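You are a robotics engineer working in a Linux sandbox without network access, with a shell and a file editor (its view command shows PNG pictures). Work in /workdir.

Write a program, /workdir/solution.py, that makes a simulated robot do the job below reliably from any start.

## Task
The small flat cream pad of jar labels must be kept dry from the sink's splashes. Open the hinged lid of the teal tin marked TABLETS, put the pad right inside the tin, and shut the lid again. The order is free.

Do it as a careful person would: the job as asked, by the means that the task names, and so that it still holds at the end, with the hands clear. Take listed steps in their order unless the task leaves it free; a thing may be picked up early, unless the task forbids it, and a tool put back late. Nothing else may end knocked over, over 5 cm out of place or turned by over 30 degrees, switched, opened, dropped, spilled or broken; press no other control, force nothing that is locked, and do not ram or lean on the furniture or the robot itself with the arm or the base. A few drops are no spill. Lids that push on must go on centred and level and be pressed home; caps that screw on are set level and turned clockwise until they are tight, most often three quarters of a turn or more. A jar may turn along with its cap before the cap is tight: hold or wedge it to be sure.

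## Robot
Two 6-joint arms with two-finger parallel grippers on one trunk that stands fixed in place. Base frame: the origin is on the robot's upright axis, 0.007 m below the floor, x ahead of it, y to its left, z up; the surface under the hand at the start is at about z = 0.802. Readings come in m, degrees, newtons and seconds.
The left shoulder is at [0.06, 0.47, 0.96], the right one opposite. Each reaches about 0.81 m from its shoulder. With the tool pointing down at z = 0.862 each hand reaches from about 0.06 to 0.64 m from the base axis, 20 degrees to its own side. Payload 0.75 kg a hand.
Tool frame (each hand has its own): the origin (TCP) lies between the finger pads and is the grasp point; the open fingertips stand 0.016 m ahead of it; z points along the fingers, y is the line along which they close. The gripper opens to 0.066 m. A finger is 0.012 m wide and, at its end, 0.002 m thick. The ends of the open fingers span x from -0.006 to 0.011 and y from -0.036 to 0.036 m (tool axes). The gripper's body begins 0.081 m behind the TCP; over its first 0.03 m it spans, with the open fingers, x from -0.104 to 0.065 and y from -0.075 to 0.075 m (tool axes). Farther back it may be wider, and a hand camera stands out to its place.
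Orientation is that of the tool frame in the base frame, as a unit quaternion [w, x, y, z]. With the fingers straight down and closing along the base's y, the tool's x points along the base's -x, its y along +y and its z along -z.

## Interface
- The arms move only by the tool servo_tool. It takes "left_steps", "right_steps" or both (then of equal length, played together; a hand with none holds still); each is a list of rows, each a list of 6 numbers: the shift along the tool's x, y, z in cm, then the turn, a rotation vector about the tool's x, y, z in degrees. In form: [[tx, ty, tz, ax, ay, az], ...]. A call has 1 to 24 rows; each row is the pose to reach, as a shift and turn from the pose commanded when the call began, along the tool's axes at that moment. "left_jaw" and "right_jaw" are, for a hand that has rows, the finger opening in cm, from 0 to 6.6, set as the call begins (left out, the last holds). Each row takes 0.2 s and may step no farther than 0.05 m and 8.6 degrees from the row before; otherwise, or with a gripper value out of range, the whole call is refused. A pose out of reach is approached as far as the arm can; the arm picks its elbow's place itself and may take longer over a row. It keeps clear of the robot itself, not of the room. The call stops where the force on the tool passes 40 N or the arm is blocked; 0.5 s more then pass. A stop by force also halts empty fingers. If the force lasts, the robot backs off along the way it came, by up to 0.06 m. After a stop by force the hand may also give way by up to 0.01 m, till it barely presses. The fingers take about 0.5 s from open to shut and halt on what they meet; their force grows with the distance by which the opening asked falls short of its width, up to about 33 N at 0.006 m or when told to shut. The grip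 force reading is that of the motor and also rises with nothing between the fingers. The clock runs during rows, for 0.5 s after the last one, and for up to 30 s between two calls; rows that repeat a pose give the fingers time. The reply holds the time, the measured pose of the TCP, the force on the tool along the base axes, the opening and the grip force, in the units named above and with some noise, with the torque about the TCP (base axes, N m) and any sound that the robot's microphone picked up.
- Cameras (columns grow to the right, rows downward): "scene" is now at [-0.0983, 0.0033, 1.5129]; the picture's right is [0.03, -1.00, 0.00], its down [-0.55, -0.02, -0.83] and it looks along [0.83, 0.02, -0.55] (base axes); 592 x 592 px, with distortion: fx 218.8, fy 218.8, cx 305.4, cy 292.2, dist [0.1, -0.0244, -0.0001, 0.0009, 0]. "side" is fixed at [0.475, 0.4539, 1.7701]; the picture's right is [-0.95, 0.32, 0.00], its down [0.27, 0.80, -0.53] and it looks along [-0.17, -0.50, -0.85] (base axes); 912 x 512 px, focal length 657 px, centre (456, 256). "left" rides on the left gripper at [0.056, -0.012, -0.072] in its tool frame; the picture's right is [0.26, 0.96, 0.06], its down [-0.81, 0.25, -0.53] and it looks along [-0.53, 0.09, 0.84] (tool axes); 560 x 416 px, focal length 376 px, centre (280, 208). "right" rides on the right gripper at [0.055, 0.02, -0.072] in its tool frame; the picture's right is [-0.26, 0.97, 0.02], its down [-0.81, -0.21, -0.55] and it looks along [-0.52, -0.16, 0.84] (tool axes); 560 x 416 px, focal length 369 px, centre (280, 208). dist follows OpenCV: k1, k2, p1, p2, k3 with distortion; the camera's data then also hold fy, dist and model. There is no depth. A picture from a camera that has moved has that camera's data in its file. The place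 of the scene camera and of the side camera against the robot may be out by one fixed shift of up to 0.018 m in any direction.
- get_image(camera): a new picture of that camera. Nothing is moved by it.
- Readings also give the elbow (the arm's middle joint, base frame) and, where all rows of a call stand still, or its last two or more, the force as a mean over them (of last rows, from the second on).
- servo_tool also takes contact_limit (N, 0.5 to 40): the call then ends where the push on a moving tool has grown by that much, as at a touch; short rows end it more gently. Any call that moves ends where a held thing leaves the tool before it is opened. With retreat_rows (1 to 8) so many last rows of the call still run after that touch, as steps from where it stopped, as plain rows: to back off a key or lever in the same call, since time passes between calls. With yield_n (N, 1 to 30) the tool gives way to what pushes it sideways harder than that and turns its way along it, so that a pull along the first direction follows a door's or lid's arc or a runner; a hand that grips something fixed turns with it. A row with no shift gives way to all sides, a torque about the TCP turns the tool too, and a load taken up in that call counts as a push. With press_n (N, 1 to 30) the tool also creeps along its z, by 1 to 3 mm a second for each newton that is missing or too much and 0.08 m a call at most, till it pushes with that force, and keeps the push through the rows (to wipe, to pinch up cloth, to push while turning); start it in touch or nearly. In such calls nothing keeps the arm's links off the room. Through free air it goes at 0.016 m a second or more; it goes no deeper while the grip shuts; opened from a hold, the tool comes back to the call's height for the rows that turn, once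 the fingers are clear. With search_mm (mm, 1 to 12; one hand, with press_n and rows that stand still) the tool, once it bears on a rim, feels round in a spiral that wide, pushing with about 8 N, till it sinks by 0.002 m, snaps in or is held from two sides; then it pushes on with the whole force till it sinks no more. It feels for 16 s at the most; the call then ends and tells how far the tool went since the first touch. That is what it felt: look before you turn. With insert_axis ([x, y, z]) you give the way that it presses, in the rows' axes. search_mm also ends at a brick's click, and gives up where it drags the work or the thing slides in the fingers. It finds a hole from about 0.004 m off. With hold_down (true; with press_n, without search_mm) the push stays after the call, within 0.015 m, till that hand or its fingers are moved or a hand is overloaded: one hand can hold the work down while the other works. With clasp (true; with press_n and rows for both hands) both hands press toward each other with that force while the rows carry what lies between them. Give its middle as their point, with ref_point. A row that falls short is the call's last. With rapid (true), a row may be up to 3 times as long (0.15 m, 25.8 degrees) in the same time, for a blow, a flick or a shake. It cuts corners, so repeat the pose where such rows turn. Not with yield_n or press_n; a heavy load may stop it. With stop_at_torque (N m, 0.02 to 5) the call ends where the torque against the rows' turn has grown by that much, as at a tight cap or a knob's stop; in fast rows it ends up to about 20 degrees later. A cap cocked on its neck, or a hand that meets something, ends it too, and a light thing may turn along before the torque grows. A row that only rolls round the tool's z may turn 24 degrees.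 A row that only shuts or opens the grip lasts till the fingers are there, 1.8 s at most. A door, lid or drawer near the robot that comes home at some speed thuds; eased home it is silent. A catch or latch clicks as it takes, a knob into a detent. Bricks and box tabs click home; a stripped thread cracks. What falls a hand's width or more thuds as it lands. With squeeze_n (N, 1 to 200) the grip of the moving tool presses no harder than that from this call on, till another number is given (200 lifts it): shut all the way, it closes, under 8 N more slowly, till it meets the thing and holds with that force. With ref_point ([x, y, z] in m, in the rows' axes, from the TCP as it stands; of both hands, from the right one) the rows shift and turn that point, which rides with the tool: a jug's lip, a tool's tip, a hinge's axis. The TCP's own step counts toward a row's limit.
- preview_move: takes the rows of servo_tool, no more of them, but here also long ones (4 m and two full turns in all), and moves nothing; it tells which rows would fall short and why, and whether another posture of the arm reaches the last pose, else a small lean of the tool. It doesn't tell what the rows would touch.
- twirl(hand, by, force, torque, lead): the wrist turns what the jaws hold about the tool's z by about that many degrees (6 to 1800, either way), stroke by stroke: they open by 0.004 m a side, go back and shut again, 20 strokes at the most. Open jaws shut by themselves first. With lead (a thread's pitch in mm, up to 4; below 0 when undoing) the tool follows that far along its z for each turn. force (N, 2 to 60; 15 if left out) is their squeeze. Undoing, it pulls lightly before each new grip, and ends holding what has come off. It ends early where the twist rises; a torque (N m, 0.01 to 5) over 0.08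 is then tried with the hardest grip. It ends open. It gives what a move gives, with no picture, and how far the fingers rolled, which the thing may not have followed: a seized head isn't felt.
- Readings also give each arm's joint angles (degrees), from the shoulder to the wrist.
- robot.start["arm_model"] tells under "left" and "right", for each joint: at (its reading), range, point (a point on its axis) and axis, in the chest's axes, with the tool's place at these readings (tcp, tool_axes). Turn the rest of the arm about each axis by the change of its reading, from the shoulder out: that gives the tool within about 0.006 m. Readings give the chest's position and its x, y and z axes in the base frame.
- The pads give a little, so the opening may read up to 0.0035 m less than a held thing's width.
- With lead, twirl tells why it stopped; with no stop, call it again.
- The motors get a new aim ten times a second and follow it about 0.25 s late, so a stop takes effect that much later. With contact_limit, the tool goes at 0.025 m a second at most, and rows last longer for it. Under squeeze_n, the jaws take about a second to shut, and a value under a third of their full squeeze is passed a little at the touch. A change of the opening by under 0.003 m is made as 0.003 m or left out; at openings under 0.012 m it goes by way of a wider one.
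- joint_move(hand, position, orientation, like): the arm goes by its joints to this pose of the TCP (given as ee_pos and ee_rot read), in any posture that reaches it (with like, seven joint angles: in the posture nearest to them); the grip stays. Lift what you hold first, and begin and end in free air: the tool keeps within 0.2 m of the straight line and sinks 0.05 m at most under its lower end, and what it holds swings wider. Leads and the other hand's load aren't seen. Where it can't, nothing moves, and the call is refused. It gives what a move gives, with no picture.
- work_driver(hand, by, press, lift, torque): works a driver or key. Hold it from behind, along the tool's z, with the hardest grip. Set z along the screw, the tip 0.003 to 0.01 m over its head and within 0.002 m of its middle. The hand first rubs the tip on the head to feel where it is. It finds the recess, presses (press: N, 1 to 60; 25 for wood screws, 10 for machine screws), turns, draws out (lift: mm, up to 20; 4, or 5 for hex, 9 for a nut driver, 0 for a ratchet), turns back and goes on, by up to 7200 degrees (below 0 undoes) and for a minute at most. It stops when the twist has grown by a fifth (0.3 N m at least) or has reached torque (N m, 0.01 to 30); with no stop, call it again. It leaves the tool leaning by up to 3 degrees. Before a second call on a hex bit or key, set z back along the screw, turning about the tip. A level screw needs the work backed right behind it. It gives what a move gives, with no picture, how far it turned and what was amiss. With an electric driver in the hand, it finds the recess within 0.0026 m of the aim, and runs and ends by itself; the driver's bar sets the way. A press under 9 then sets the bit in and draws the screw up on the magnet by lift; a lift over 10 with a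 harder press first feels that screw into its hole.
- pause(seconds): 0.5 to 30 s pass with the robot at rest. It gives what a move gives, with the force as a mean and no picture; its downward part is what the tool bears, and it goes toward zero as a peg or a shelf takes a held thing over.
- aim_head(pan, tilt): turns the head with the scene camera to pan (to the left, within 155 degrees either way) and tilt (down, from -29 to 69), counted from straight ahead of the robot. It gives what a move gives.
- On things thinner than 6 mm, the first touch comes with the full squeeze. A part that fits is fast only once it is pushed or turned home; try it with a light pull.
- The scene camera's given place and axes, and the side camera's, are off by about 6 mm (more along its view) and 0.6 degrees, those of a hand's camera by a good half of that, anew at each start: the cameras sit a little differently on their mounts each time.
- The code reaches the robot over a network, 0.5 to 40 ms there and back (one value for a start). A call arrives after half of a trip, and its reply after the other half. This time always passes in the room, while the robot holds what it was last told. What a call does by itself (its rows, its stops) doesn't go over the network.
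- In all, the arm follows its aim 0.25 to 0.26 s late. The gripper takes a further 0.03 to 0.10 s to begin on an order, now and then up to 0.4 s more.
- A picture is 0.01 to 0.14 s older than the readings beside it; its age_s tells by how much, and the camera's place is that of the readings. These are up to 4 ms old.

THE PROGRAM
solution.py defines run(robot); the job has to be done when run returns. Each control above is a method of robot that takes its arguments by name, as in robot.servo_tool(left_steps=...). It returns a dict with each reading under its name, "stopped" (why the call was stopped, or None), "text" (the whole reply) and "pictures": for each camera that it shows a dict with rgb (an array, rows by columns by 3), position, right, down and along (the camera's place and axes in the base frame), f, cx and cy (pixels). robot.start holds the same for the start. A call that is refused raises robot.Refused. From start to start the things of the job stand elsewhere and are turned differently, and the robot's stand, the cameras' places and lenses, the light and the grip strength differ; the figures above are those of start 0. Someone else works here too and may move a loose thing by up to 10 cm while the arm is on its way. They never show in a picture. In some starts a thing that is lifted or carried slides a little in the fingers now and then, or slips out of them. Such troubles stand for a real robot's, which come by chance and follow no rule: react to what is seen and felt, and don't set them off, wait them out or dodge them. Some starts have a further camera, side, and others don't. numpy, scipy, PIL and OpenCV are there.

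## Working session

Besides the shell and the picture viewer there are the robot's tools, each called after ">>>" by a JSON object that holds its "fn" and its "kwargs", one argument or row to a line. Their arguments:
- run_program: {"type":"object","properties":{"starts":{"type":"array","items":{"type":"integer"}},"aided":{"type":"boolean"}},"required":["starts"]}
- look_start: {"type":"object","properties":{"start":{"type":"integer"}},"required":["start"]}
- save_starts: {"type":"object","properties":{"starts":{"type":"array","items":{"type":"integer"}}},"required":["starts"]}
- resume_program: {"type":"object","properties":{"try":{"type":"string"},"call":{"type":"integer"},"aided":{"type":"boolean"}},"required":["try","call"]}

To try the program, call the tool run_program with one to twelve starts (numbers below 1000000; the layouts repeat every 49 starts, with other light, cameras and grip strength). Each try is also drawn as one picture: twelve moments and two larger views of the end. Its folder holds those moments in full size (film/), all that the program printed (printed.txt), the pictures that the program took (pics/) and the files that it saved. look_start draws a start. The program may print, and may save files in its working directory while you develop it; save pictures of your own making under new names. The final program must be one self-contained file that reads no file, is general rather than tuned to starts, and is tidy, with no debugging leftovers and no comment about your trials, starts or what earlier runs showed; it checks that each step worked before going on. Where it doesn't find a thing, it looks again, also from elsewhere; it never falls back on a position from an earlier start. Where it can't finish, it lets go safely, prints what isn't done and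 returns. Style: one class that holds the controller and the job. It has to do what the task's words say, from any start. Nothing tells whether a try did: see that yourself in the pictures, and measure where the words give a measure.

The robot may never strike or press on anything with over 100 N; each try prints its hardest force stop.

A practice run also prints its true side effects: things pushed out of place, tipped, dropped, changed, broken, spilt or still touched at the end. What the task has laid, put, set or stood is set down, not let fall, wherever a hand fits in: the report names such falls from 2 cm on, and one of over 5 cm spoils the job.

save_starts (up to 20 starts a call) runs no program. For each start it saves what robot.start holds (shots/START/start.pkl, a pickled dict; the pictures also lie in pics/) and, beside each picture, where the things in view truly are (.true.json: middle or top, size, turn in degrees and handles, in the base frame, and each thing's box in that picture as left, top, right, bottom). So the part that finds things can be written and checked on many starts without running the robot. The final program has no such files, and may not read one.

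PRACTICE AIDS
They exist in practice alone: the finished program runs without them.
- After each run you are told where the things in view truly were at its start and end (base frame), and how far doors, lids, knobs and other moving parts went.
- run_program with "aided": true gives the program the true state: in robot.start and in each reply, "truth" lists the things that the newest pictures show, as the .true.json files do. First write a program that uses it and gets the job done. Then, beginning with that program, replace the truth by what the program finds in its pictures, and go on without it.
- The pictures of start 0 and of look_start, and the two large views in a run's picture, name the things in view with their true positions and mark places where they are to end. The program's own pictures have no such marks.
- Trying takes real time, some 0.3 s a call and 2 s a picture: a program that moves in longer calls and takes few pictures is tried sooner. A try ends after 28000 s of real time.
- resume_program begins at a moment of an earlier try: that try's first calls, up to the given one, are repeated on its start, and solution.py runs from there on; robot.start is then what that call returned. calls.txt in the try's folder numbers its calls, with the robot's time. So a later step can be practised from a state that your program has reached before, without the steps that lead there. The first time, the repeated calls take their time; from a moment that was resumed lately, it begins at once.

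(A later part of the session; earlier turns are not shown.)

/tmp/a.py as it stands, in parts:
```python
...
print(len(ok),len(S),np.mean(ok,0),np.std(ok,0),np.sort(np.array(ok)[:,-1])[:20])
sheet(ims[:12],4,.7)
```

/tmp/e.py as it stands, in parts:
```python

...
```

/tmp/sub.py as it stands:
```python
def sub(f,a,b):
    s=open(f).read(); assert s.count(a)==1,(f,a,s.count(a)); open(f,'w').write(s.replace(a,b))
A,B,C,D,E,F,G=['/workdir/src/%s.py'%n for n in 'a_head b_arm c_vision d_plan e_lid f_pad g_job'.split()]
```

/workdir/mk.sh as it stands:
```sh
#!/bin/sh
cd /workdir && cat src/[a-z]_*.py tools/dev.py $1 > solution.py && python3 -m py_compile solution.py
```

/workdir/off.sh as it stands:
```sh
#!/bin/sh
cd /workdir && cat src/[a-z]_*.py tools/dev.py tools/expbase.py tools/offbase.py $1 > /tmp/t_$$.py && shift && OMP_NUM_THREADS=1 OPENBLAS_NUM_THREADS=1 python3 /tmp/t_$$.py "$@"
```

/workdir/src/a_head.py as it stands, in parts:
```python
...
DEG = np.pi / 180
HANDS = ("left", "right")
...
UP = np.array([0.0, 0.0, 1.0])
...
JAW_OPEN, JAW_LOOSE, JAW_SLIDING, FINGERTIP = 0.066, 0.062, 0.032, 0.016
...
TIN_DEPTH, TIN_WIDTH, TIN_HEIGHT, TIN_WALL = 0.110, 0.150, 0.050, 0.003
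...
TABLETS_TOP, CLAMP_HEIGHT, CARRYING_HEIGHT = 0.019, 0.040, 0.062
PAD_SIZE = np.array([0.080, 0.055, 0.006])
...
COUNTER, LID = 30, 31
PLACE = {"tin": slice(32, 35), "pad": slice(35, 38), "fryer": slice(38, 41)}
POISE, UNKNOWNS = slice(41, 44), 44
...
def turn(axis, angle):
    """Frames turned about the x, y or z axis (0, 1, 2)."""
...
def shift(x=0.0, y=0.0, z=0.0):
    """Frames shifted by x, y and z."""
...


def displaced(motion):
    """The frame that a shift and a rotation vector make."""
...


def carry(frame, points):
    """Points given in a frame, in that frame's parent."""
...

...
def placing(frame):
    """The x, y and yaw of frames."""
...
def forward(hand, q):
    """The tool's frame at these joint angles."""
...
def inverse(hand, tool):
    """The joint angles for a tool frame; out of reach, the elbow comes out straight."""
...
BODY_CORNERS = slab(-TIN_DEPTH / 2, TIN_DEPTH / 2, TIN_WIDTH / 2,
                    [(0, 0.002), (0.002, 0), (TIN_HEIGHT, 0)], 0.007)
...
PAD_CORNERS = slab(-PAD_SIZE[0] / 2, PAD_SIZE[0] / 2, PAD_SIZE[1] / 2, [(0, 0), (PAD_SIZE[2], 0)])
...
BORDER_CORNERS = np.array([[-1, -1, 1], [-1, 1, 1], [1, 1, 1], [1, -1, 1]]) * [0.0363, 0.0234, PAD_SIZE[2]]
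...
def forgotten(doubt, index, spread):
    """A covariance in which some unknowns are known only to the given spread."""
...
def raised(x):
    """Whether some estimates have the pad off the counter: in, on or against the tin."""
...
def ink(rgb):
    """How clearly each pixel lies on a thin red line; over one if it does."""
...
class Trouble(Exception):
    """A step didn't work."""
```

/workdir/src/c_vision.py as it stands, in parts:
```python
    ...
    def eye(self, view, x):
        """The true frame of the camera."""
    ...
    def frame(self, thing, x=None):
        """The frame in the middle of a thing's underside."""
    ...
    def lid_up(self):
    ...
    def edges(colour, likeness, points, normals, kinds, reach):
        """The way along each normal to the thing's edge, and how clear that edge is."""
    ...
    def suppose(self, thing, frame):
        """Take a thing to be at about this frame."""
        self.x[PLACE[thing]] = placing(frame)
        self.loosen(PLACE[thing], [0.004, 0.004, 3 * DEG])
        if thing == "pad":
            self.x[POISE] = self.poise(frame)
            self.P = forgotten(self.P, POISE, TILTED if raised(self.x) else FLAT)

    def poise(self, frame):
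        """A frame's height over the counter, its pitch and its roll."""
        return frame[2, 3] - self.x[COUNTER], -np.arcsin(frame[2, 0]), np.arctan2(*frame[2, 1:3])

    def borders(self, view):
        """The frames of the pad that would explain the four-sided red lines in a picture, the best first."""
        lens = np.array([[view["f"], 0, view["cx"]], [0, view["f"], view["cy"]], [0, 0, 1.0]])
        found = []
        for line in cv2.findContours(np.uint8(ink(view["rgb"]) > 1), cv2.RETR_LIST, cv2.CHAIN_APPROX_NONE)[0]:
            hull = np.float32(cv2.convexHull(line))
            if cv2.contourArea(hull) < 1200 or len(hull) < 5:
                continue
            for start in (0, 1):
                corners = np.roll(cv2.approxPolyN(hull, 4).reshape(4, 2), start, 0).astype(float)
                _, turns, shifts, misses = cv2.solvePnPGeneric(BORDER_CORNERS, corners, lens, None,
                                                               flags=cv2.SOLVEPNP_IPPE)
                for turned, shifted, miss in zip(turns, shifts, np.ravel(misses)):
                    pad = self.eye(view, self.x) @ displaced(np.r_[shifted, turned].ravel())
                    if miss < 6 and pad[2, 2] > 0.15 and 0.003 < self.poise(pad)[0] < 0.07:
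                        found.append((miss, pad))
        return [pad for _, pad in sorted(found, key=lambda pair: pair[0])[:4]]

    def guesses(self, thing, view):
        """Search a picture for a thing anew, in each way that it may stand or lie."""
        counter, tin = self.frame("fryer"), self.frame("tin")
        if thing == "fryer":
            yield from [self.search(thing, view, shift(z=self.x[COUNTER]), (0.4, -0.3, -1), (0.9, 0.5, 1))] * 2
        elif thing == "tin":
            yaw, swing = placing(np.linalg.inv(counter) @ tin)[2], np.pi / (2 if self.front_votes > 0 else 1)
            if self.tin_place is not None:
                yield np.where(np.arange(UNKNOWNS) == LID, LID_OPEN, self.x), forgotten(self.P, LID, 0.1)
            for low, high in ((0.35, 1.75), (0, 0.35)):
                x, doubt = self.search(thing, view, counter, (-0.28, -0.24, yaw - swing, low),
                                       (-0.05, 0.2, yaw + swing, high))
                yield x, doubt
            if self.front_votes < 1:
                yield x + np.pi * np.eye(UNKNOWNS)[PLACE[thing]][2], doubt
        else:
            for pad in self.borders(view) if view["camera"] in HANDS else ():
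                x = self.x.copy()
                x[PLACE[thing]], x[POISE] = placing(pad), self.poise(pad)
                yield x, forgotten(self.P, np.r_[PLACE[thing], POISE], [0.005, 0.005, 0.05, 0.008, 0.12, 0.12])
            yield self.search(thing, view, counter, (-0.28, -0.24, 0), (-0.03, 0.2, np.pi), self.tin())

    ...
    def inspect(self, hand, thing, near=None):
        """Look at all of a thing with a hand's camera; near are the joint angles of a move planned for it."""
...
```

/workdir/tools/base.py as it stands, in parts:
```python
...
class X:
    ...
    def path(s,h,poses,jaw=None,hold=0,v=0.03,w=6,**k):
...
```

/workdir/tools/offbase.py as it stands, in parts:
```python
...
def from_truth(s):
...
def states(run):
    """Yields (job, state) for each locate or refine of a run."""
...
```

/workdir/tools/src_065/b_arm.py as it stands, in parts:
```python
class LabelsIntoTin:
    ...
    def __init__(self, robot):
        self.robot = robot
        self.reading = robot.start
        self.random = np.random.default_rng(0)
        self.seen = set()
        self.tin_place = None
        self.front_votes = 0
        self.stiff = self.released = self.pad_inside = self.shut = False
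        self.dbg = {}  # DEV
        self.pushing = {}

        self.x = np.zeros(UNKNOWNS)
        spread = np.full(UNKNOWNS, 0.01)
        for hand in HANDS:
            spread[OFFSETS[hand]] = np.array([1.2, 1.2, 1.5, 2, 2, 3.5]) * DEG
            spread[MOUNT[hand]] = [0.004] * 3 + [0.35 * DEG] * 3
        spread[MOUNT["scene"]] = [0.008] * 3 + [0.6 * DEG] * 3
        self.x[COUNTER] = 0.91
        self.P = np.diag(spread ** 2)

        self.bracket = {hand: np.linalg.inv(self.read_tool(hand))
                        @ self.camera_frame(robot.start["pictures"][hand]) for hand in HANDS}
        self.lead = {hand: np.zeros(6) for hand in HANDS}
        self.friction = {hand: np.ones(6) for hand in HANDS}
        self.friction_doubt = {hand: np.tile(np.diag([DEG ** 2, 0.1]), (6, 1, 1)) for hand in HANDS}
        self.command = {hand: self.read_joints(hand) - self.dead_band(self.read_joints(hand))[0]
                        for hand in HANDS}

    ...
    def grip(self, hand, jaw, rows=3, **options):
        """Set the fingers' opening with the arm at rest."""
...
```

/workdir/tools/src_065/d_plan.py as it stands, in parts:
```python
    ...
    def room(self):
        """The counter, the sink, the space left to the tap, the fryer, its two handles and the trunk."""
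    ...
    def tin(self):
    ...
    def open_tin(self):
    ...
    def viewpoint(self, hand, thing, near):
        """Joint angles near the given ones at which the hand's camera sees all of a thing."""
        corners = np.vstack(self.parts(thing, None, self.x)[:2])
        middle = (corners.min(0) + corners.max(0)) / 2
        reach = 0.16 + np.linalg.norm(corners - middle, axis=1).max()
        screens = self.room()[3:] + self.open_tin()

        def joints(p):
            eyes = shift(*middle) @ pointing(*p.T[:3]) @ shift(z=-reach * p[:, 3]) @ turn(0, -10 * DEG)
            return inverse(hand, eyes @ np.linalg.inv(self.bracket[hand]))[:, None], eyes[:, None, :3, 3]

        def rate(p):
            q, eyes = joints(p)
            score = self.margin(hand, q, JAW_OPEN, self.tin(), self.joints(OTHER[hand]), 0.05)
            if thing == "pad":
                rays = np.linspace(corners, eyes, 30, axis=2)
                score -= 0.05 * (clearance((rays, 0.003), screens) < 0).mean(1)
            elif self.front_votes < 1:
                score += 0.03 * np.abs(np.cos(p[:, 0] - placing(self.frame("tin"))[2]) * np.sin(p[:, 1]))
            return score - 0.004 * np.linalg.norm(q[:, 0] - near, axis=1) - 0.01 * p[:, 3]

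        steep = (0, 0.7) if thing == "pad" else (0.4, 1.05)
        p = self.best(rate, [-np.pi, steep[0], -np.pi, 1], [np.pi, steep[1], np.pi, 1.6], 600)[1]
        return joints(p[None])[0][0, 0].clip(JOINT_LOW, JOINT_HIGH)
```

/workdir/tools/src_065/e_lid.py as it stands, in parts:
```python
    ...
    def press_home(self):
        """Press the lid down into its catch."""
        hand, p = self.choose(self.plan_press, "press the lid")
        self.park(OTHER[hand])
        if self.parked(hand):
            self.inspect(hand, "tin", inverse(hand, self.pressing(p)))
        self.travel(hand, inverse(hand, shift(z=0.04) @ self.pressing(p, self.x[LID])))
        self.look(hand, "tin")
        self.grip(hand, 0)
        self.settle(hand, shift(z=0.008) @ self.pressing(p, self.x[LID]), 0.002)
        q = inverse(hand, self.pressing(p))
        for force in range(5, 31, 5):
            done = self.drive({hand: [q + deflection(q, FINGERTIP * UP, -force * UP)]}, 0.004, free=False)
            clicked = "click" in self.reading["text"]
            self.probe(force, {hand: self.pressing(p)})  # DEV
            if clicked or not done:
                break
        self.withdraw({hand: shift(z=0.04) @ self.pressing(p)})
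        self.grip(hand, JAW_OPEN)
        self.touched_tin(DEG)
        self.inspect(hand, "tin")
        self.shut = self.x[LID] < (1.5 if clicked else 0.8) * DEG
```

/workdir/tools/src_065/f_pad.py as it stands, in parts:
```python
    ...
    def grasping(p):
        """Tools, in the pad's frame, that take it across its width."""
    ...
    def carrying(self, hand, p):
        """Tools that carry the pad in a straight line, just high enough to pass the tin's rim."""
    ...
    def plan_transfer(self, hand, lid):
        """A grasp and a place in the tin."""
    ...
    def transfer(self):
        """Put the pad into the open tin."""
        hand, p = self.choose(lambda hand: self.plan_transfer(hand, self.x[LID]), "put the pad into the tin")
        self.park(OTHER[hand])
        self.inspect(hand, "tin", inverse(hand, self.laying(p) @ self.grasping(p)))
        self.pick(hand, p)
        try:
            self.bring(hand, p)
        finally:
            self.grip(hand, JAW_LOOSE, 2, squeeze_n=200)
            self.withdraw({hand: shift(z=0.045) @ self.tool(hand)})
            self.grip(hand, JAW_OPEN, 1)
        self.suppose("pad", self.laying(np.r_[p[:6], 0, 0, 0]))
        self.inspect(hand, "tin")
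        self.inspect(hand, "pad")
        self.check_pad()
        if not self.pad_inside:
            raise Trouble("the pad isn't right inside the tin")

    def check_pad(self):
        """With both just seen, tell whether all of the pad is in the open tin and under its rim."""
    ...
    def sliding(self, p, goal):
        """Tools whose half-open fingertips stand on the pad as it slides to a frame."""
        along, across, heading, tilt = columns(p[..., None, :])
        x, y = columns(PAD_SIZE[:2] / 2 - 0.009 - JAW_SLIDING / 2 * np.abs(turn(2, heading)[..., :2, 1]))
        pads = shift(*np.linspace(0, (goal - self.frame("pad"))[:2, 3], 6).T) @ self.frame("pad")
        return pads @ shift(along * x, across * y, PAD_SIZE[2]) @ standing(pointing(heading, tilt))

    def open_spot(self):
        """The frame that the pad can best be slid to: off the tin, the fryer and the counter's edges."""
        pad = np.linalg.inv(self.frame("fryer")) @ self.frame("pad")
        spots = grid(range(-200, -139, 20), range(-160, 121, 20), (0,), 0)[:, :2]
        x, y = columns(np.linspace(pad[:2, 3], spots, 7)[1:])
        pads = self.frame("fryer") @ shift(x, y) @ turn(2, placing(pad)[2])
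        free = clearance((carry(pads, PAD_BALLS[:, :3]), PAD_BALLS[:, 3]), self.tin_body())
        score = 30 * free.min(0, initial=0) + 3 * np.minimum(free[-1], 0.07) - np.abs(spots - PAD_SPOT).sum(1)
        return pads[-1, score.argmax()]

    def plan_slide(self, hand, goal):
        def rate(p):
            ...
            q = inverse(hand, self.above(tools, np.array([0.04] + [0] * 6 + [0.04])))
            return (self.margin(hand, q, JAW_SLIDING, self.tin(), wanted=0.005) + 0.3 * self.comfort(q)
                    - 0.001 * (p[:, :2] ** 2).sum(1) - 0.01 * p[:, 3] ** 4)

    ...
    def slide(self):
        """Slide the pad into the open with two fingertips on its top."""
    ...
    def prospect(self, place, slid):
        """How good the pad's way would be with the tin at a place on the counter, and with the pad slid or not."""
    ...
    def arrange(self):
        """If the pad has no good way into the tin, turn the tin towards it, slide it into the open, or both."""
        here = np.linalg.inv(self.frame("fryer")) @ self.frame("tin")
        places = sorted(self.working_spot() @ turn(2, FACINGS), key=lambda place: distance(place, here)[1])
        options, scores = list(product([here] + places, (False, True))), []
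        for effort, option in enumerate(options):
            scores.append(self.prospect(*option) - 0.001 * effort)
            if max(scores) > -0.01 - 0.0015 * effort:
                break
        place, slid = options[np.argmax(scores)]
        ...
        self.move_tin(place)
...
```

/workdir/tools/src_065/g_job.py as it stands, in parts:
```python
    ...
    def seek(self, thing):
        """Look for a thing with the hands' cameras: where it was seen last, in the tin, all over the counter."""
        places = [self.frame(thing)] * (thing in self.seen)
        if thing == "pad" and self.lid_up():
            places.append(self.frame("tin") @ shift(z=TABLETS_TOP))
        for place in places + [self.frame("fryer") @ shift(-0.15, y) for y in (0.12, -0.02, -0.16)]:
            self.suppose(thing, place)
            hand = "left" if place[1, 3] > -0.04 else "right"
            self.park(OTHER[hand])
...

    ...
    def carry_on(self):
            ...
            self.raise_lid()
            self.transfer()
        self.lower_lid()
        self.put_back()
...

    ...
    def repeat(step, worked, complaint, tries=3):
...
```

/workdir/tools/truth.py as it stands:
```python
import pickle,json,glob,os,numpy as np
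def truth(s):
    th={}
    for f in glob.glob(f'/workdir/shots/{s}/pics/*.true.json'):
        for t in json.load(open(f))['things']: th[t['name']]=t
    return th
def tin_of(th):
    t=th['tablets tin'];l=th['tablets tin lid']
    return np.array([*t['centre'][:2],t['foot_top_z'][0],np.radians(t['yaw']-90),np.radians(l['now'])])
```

```bash
cd /workdir && cat > /tmp/b.py <<'EOF'
S=pickle.load(open('/tmp/raised.pkl','rb')); job=from_truth(0)
for run,s,ct in S[::25]:
    job.x,job.P,job.bracket,job.reading=s['x'].copy(),s['P'].copy(),s['bracket'],s['reading']; view=s['view']
    lens = np.array([[view["f"], 0, view["cx"]], [0, view["f"], view["cy"]], [0, 0, 1.0]])
    print(run, len(job.borders(view)))
    for line in cv2.findContours(np.uint8(ink(view["rgb"]) > 1), cv2.RETR_LIST, cv2.CHAIN_APPROX_NONE)[0]:
        hull = np.float32(cv2.convexHull(line))
        if cv2.contourArea(hull) < 1200 or len(hull) < 5: continue
        for start in (0,1):
            corners = np.roll(cv2.approxPolyN(hull, 4).reshape(4, 2), start, 0).astype(float)
            _, turns, shifts, misses = cv2.solvePnPGeneric(BORDER_CORNERS, corners, lens, None, flags=cv2.SOLVEPNP_IPPE)
            for turned, shifted, miss in zip(turns, shifts, np.ravel(misses)):
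                pad = job.eye(view, job.x) @ displaced(np.r_[shifted, turned].ravel())
                if miss<6: print('  ',round(float(miss),1), pad[2,2], job.poise(pad))
EOF
./off.sh /tmp/b.py 2>&1 | tail -30; python3 -c "import cv2; print(cv2.__version__)"
```

```text
057_start0 0
059_start121 0
064_start145 0
065_start128 0
065_start136 0
4.12.0
```

```bash
cd /workdir && sed -i 's/if miss<6: print/if 1: print/; s/S\[::25\]/S[::60]/' /tmp/b.py && ./off.sh /tmp/b.py 2>&1 | tail -20; sed -i 's/solvePnPGeneric(BORDER_CORNERS,/solvePnPGeneric(BORDER_CORNERS*[1,1,0],/' /tmp/b.py;  ./off.sh /tmp/b.py 2>&1 | tail -20
```

```text
057_start0 0
   80.3 -0.9101511554321912 (np.float64(0.10748128414967617), np.float64(-0.24144539047060842), np.float64(-2.7857557176321484))
   80.5 -0.9660561076737758 (np.float64(0.1057021050492819), np.float64(-0.24231250984847816), np.float64(3.043003783165413))
   64.9 -0.969110865565129 (np.float64(0.020796573327563794), np.float64(0.03675649220890583), np.float64(-2.895126132946919))
   66.0 -0.9667395710347807 (np.float64(0.019990946632340245), np.float64(-0.232653623113435), np.float64(3.0277109838668457))
   84.3 -0.9064467557489637 (np.float64(0.11441680728954373), np.float64(-0.23970501379536371), np.float64(-2.7738509830554534))
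   85.0 -0.9657695669594415 (np.float64(0.1136203146827166), np.float64(-0.24135374997255538), np.float64(3.037754238760441))
   68.5 -0.9842823105354381 (np.float64(0.031379246283045226), np.float64(-0.01563918902033698), np.float64(-2.9648269345523643))
   69.3 -0.9824904333005005 (np.float64(0.030955243587629022), np.float64(-0.1815323084229878), np.float64(3.095108964117584))
   59.6 -0.7951827945193989 (np.float64(0.10809299244161963), np.float64(-0.03407603446857136), np.float64(-2.490887305741031))
   75.1 -0.9661106668978466 (np.float64(0.13178206851990337), np.float64(-0.24905853754180074), np.float64(3.062644277647345))
   71.0 0.12600575244366413 (np.float64(0.04916284888262579), np.float64(-1.437911365834693), np.float64(-0.3115866666970463))
   74.1 0.7827011060036648 (np.float64(0.03761204384763894), np.float64(0.6465653358518709), np.float64(-0.19700130632022916))
065_start128 0
057_start0 0
   7.1 0.5925040072019759 (np.float64(0.10392626010646433), np.float64(-0.9203156761325604), np.float64(-0.20790428367068672))
   8.4 0.18635638024617238 (np.float64(0.10458396676780501), np.float64(1.325777768526833), np.float64(-0.6943936057070934))
   0.3 0.9986654649503784 (np.float64(0.01480458053786149), np.float64(0.016061103838291027), np.float64(-0.04880260547533508))
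   1.7 0.8457001973615943 (np.float64(0.014916745448170676), np.float64(0.264960293027002), np.float64(0.5026810521595284))
   7.3 0.5976992321324752 (np.float64(0.11083061189674881), np.float64(-0.9117732821459605), np.float64(-0.21896770697968607))
   9.7 0.1949260524004099 (np.float64(0.11245075836831431), np.float64(1.3226483710279013), np.float64(-0.6536944977232908))
   0.4 0.9983142142545197 (np.float64(0.025389360997518096), np.float64(0.04296491923587753), np.float64(0.03869366892692664))
   1.9 0.8897893073621905 (np.float64(0.025616507743455807), np.float64(0.2402512772525919), np.float64(0.4125134200925381))
   4.0 0.4841682930256272 (np.float64(0.10518798268346585), np.float64(-0.875258264078469), np.float64(-0.7142298265343091))
   25.3 -0.3346282317778141 (np.float64(0.1337898379105702), np.float64(1.1425225183024592), np.float64(-2.5078536497175024))
   8.4 0.5588286065041683 (np.float64(0.034259072208613905), np.float64(0.560913831361765), np.float64(-0.8500206013815632))
   16.0 -0.21700312737494518 (np.float64(0.05046486764687552), np.float64(0.11704349229668956), np.float64(1.7910748147360704))
065_start128 0
```

```bash
cd /workdir && python3 - <<'EOF'
exec(open('/tmp/sub.py').read())
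sub(C,'''                _, turns, shifts, misses = cv2.solvePnPGeneric(BORDER_CORNERS, corners, lens, None,
                                                               flags=cv2.SOLVEPNP_IPPE)
''','''                _, turns, shifts, misses = cv2.solvePnPGeneric(BORDER_CORNERS * [1, 1, 0], corners, lens, None,
                                                               flags=cv2.SOLVEPNP_IPPE)
''')
sub(C,'''displaced(np.r_[shifted, turned].ravel())
''','''displaced(np.r_[shifted, turned].ravel()) @ shift(z=-PAD_SIZE[2])
''')
EOF
./off.sh /tmp/a.py anew 2>&1 | tail -24
```

```text
065_start128 87 False [[0.0]] [  1.  18. -13.] -5
065_start128 115 False [[0.45, 0.04]] [  4. -42.  -9.] -39
065_start128 117 True [[0.58, 0.84, 0.04]] [ 1. -2.  7.] 8
065_start128 120 False [[0.0]] [ 1. 10. -8.] -32
065_start128 132 False [[0.0]] [ 0. 10. -8.] -32
065_start128 135 False [[0.57, 0.08]] [  5. -43.  -9.] -39
065_start128 139 True [[0.87]] [ 0. -1.  3.] 7
065_start128 159 True [[0.87]] [ 0. -0.  3.] -7
065_start128 181 True [[0.87]] [ 0. -1.  3.] 10
065_start128 192 True [[0.79, 0.84, 0.25]] [-0. -2.  5.] -9
065_start133 71 False [[0.56, 0.0]] [  9.  55. -17.] -40
065_start133 96 False [[0.0]] [ 3.  4. 17.] -34
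065_start133 111 False [[0.06]] [ -2.   5. -16.] -9
065_start133 117 False [[0.08]] [-49. -84. -36.] -40
065_start133 132 False [[0.0]] [  8.  56. -17.] -40
065_start137 56 False [[0.04]] [-38. -83. -21.] -19
065_start138 50 False [[0.64]] [-43.   4. -50.] 0
065_start138 111 True [[0.95]] [ 8. -8.  8.] 0
100 118 [-0.0084  0.1609 -0.117   0.3189  0.92  ] [0.9775 1.1463 1.552  1.1454 0.0605] [0.73 0.75 0.77 0.78 0.78 0.78 0.79 0.81 0.81 0.82 0.82 0.83 0.83 0.83 0.85 0.85 0.86 0.87 0.87 0.87]
```

```bash
cd /workdir && sed -i 's/sheet(ims\[:12\],4,.7)/sheet(ims[:16],4,.7)/' /tmp/a.py && ./off.sh /tmp/a.py anew 2>&1 | tail -1; cat tools/offbase.py | head -50
```

```text
100 118 [-0.0084  0.1609 -0.117   0.3189  0.92  ] [0.9775 1.1463 1.552  1.1454 0.0605] [0.73 0.75 0.77 0.78 0.78 0.78 0.79 0.81 0.81 0.82 0.82 0.83 0.83 0.83 0.85 0.85 0.86 0.87 0.87 0.87]
import glob,sys,os
exec(open('/workdir/tools/truth.py').read())
class Fake:
    Refused=Exception
    def __init__(s,st): s.start=st; s.log=[0]
def from_truth(s):
    st=pickle.load(open(f'/workdir/shots/{s}/start.pkl','rb')); th=truth(s); t=tin_of(th)
    job=LabelsIntoTin(Fake(st))
    job.x[PLACE['tin']]=t[[0,1,3]]; job.x[LID]=t[4]; job.x[COUNTER]=t[2]
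    p=th['pad of jar labels']; job.x[PLACE['pad']]=[*p['centre'][:2],np.radians(p['yaw'])]
    class R: truth=th
    fryer_truth(R,job)
    return job
def replay(run):
    """Yields (job, view, truth) for each hand picture of a logged run, with the doubt loosened as a run would."""
    L=pickle.load(open(f'/workdir/runs/{run}/log.pkl','rb')); rec=Rec(Fake(L[0])); job=LabelsIntoTin(rec)
    for h in HANDS: job.observe('fingers',dict(L[0]['pictures'][h],camera=h,joints=job.read_joints(h),jaw=job.jaw(h)),.4)
    first=True
    for i,r in enumerate(L[1:],1):
        rec.see(r); n,k=r['_call']
        if n=='get_image':
            c=k['camera']
            if first:
                first=False; t=rec.tin(); job.x[PLACE['tin']]=t[:3]; job.x[LID]=t[3]; job.x[COUNTER]=t[4]; job.forget(np.r_[PLACE['tin'],LID,COUNTER],[.002,.002,.02,.02,.001]); job.x[PLACE['pad']]=rec.pad(); fryer_truth(rec,job)
            v=dict(r['pictures'][c],camera=c)
            if c in HANDS: v.update(joints=job.read_joints(c),jaw=job.jaw(c))
            yield i,job,v,rec
        elif 'left_ee_pos' in r:
            old={h:job.tool(h) for h in HANDS}; job.reading=r
            for h in HANDS:
                m,t=distance(old[h],job.tool(h))
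                if m>.001: job.loosen(OFFSETS[h],JOINT_DRIFT*np.sqrt(min(m+.2*t+.01,.5)))
def sheet(ims,n,scale,out='/workdir/v/a.png'):
    ims=[cv2.resize(im,None,fx=scale,fy=scale,interpolation=cv2.INTER_AREA) for im in ims]
    while len(ims)%n: ims.append(ims[0]*0)
    cv2.imwrite(out,np.vstack([np.hstack(ims[i:i+n]) for i in range(0,len(ims),n)]))
LabelsIntoTin.offline=True

def _forget(job,i,s): job.P=forgotten(job.P,i,s)
LabelsIntoTin.forget=_forget

def states(run):
    """Yields (job, state) for each locate or refine of a run."""
    job=from_truth(0)
    for s in pickle.load(open(f'/workdir/runs/{run}/states.pkl','rb')):
        job.x,job.P,job.front_votes,job.seen,job.bracket,job.reading=s['x'].copy(),s['P'].copy(),s['votes'],set(s['seen']),s['bracket'],s['reading']
        yield job,s
```

View /workdir/v/a.png

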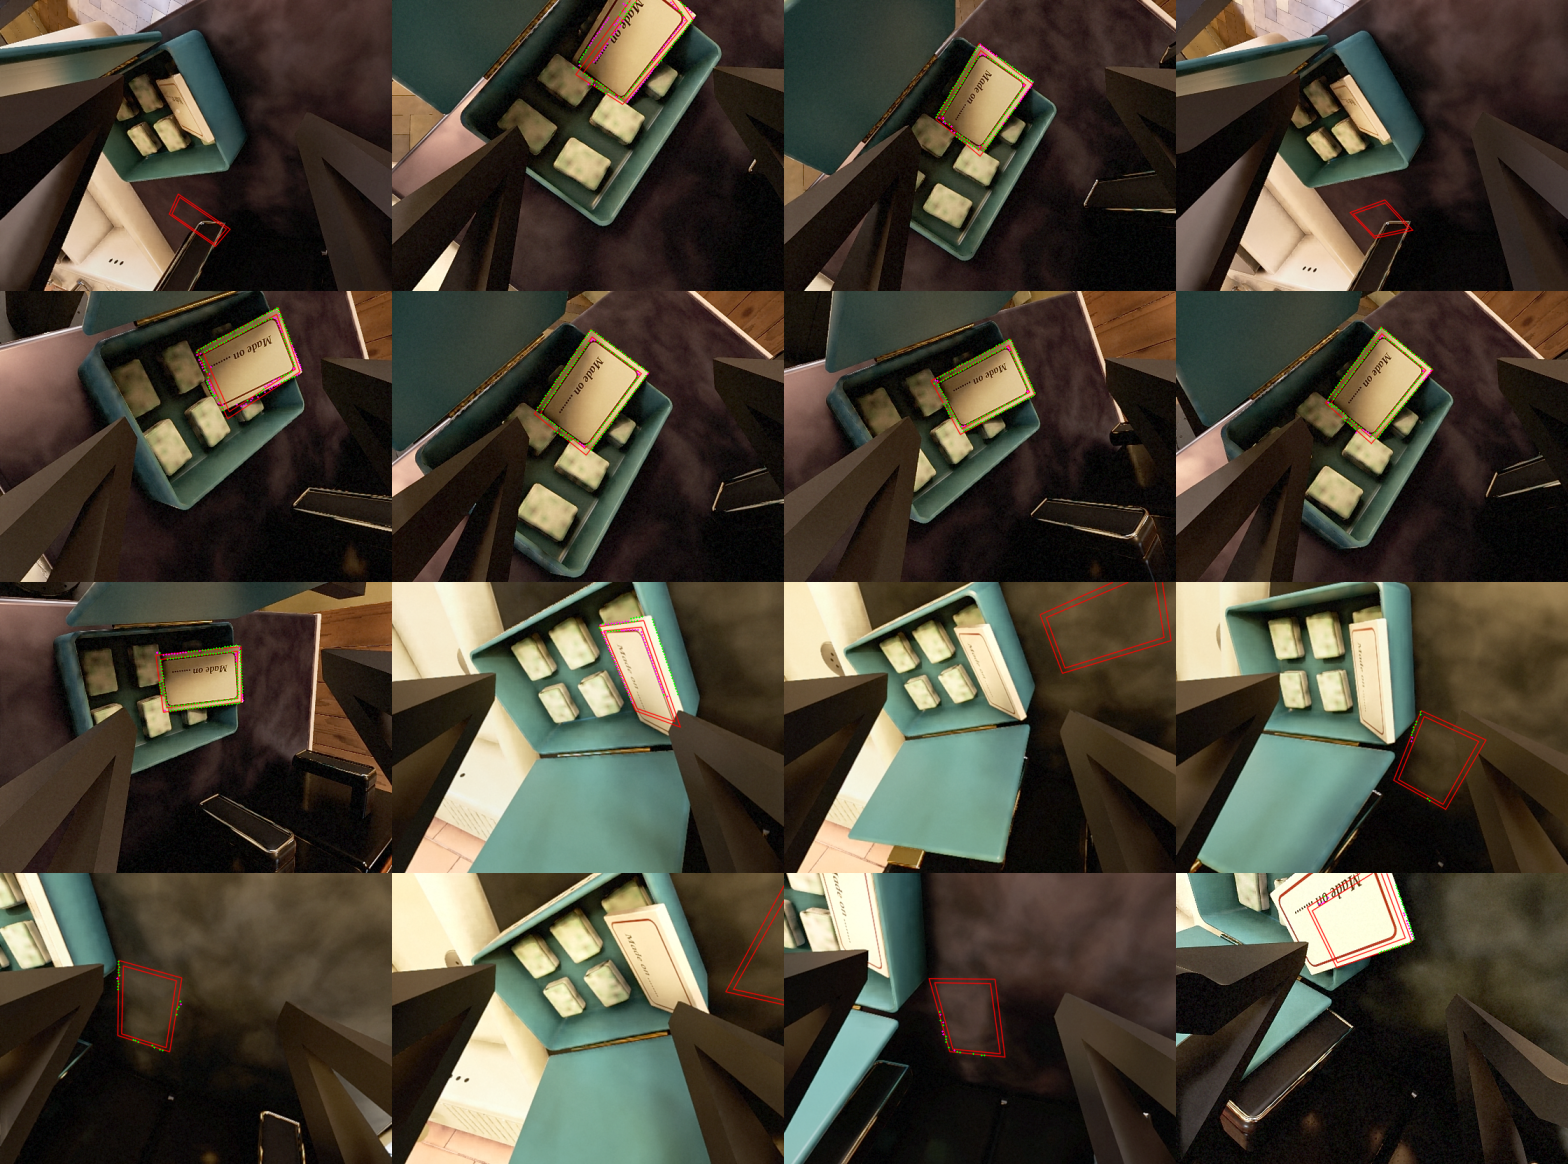

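```bash
cd /workdir && python3 - <<'EOF'
exec(open('/tmp/sub.py').read())
sub(C,'''            self.x[POISE] = self.poise(frame)
''','''            self.x = self.with_pad(frame)
''')
sub(C,'''    def poise(self, frame):
        """A frame's height over the counter, its pitch and its roll."""
        return frame[2, 3] - self.x[COUNTER], -np.arcsin(frame[2, 0]), np.arctan2(*frame[2, 1:3])
''','''    def with_pad(self, frame):
        """The estimates with the pad at a frame."""
        x = self.x.copy()
        x[PLACE["pad"]] = placing(frame)
        x[POISE] = frame[2, 3] - x[COUNTER], -np.arcsin(frame[2, 0]), np.arctan2(*frame[2, 1:3])
        return x
''')
sub(C,'''0.003 < self.poise(pad)[0] < 0.07''','''0.003 < pad[2, 3] - self.x[COUNTER] < 0.07''')
sub(C,'''            for pad in self.borders(view) if view["camera"] in HANDS else ():
                x = self.x.copy()
                x[PLACE[thing]], x[POISE] = placing(pad), self.poise(pad)
                yield x, forgotten(self.P, np.r_[PLACE[thing], POISE], [0.005, 0.005, 0.05, 0.008, 0.12, 0.12])
''','''            doubt = forgotten(self.P, np.r_[PLACE[thing], POISE], [0.005, 0.005, 0.05, 0.008, 0.12, 0.12])
            for pad in self.borders(view) if view["camera"] in HANDS else ():
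                yield self.with_pad(pad), doubt
''')
sub(F,'''        pads = shift(*np.linspace(0, (goal - self.frame("pad"))[:2, 3], 6).T) @ self.frame("pad")
''','''        pads = self.frame("pad", np.linspace(self.with_pad(self.frame("pad")), self.with_pad(goal), 6))
''')
sub(F,'''        pad = np.linalg.inv(self.frame("fryer")) @ self.frame("pad")
        spots''','''        if raised(self.x) and (np.abs((np.linalg.inv(self.frame("tin")) @ self.frame("pad"))[:2, 3]) < BODY_CORNERS.max(0)[:2]).all():
            return shift(*self.frame("tin")[:3, 3] + TABLETS_TOP * UP) @ turn(2, placing(self.frame("pad"))[2])
        pad = np.linalg.inv(self.frame("fryer")) @ self.frame("pad")
        spots''')
sub(F,"JAW_SLIDING, self.tin(), wanted","JAW_SLIDING, self.open_tin(), wanted")
EOF
cat > /tmp/c.py <<'EOF'
runs=sorted(os.path.basename(os.path.dirname(f)) for f in glob.glob(f'/workdir/runs/06[0-4]*/states.pkl')+glob.glob(f'/workdir/runs/05[789]*/states.pkl'))
out=[]
for run in runs[int(sys.argv[1])::2][:14]:
    last=None
    for job,s in states(run):
        if s['thing']=='pad' and job.lid_up() and not raised(job.x) and s['how']=='refine': last=(job.x.copy(),job.P.copy())
    if last is None: continue
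    job.x,job.P=last[0].copy(),last[1].copy()
    pl={h:job.plan_transfer(h,job.x[LID]) for h in HANDS}; h=max(HANDS,key=lambda h:pl[h][0]); p=pl[h][1]
    q=inverse(h,job.carrying(h,p)); qs=np.concatenate([np.linspace(a,b,12,False) for a,b in zip(q,q[1:])])
    T=job.frame('tin'); pads=np.linalg.inv(T)@forward(h,qs)@np.linalg.inv(job.grasping(p)); o=np.abs(pads[:,:2,3])-[.055,.075]
    row=[]
    for want in (-.018,.018):
        i=np.abs(o.max(1)-want).argmin(); ax=o[i].argmax(); x,y,yaw=placing(pads[i]); a=np.arctan2(*( [0,x] if ax==0 else [y,0]))
        R=turn(2,a)@shift([.055,.075][ax]-.003*(want<0),0,.05); flat=np.linalg.inv(R)@shift(x,y,.05)@turn(2,yaw)
        for t in np.arange(0,1.2,.02):
            pad=R@turn(1,np.sign(want)*t)@shift(np.sign(want)*t*(.006 if want<0 else .014))@flat
            if carry(pad,PAD_CORNERS)[:,2].min()<(.017 if want<0 else 0): break
        job.x=last[0].copy(); job.suppose('pad',T@pad)
        g=max(job.plan_transfer(k,job.x[LID])[0] for k in HANDS); sl=max(job.plan_slide(k,job.open_spot())[0] for k in HANDS)
        row+=[round(t/DEG),round(1e3*g),round(1e3*sl)]; out.append((run,want,job.x.copy()))
    print(run,h,round(1e3*pl[h][0]),'in',row[:3],'out',row[3:],flush=True)
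pickle.dump(out,open(f'/tmp/lean{sys.argv[1]}.pkl','wb'))
EOF
(./off.sh /tmp/c.py 0 > /tmp/c0.txt 2>&1 & ./off.sh /tmp/c.py 1 > /tmp/c1.txt 2>&1; wait); cat /tmp/c0.txt /tmp/c1.txt | tail -30
```

```text
057_start0 left -7 in [33, -10, -10] out [44, -8, 0]
057_start2 left -3 in [30, -10, -1] out [57, -7, 0]
057_start42 left -3 in [41, -26, -28] out [48, -4, 0]
058_start101 left -3 in [44, -3, -20] out [55, -4, 0]
058_start103 left -17 in [45, -22, -46] out [55, -19, -2]
058_start105 left -9 in [39, -2, -4] out [48, -3, 0]
058_start108 left -2 in [31, -5, -1] out [45, -2, 0]
058_start110 left -2 in [33, -3, -1] out [42, -2, 0]
058_start160 left -3 in [31, -5, -8] out [42, -3, 0]
059_start114 left -1 in [32, -3, -10] out [41, -2, 0]
059_start116 left -3 in [37, -3, -8] out [46, -3, 0]
059_start118 left -20 in [42, -2, -6] out [52, -5, -1]
059_start120 left -1 in [31, -5, 0] out [41, -1, 0]
059_start122 left -1 in [33, -2, -2] out [42, -1, 0]
057_start14 left -7 in [41, -22, -2] out [53, -4, -1]
057_start38 right -5 in [33, -7, -7] out [47, -9, 0]
057_start9 left -4 in [31, -9, -7] out [45, -5, 0]
058_start102 left -2 in [39, -3, -2] out [50, -2, 0]
058_start104 left -8 in [31, -8, -7] out [42, -8, 0]
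058_start106 left -8 in [34, -12, -23] out [45, -24, -2]
058_start109 left -3 in [45, -5, -7] out [56, -8, 0]
058_start113 left -3 in [42, -1, -1] out [54, -3, 0]
058_start99 left -5 in [31, -31, -39] out [42, -5, -1]
059_start115 left -3 in [30, -2, -1] out [47, -3, 0]
059_start117 left -2 in [30, -84, -6] out [44, -2, 0]
059_start119 left -9 in [31, -8, -1] out [44, -54, -2]
059_start121 left -1 in [31, -49, -3] out [53, -2, 0]
059_start123 left -1 in [42, -4, -2] out [54, -3, 0]
```

```bash
cd /workdir && python3 - <<'EOF'
exec(open('/tmp/sub.py').read())
sub(F,'''        """The frame that the pad can best be slid to: off the tin, the fryer and the counter's edges."""
        if raised(self.x) and (np.abs((np.linalg.inv(self.frame("tin")) @ self.frame("pad"))[:2, 3]) < BODY_CORNERS.max(0)[:2]).all():
            return shift(*self.frame("tin")[:3, 3] + TABLETS_TOP * UP) @ turn(2, placing(self.frame("pad"))[2])
''','''        """Where best to slide the pad: into the tin if it is over it, else away from the tin, fryer and edges."""
        x, y, yaw = placing(np.linalg.inv(self.frame("tin")) @ self.frame("pad"))
        if abs(x) < TIN_DEPTH / 2 and abs(y) < TIN_WIDTH / 2:
            return self.frame("tin") @ shift(z=TABLETS_TOP) @ turn(2, yaw)
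''')
sub(F,'''        self.grip(hand, JAW_OPEN)
        self.inspect(hand, "pad")

''','''        self.grip(hand, JAW_OPEN)
        self.slides += 1
        self.inspect(hand, "pad")
        self.check_pad()

''')
sub(F,'''        here = np.linalg.inv(self.frame("fryer")) @ self.frame("tin")
        places''','''        here = np.linalg.inv(self.frame("fryer")) @ self.frame("tin")
        if raised(self.x):
            sliding = max(self.plan_slide(hand, self.open_spot())[0] for hand in HANDS)
            if sliding - 0.008 * (1 + self.slides) > self.prospect(here, False):
                self.slide()
            return
        places''')
sub(B,'''        self.front_votes = 0
''','''        self.front_votes = self.slides = 0
''')
sub(F,'''        self.check_pad()
        if not self.pad_inside:
            raise Trouble("the pad isn't right inside the tin")
''','''        self.check_pad()
''')
sub(G,'''            self.transfer()
''','''            self.repeat(self.transfer, lambda: self.pad_inside, "the pad isn't right inside the tin", 1)
''')
sub(G,'''            places.append(self.frame("tin") @ shift(z=TABLETS_TOP))
''','''            places.append(self.frame("tin") @ shift(z=TABLETS_TOP))
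            rims = self.frame("tin") @ turn(2, np.array([90, 0, -90]) * DEG) @ shift([0.075, 0.055, 0.075], 0, 0.03)
            last = [*rims @ shift(-0.025) @ turn(1, -0.6), *rims @ shift(0.025) @ turn(1, 0.6)]
''')
sub(G,'''        places = [self.frame(thing)] * (thing in self.seen)
''','''        places, last = [self.frame(thing)] * (thing in self.seen), []
''')
sub(G,'''for y in (0.12, -0.02, -0.16)]:''','''for y in (0.12, -0.02, -0.16)] + last:''')
sub(G,'''where it was seen last, in the tin, all over the counter."""''','''where it was last, in the tin, on the counter, at the rim."""''')
sub(D,'''        screens = self.room()[3:] + self.open_tin()
''','''        screens = self.room()[3:] + self.open_tin()
        centre = self.frame(thing) if thing == "pad" else shift(*middle)
''')
sub(D,"eyes = shift(*middle) @ pointing","eyes = centre @ pointing")
EOF
./mk.sh /tmp/e.py
```

```text
(no output)
```

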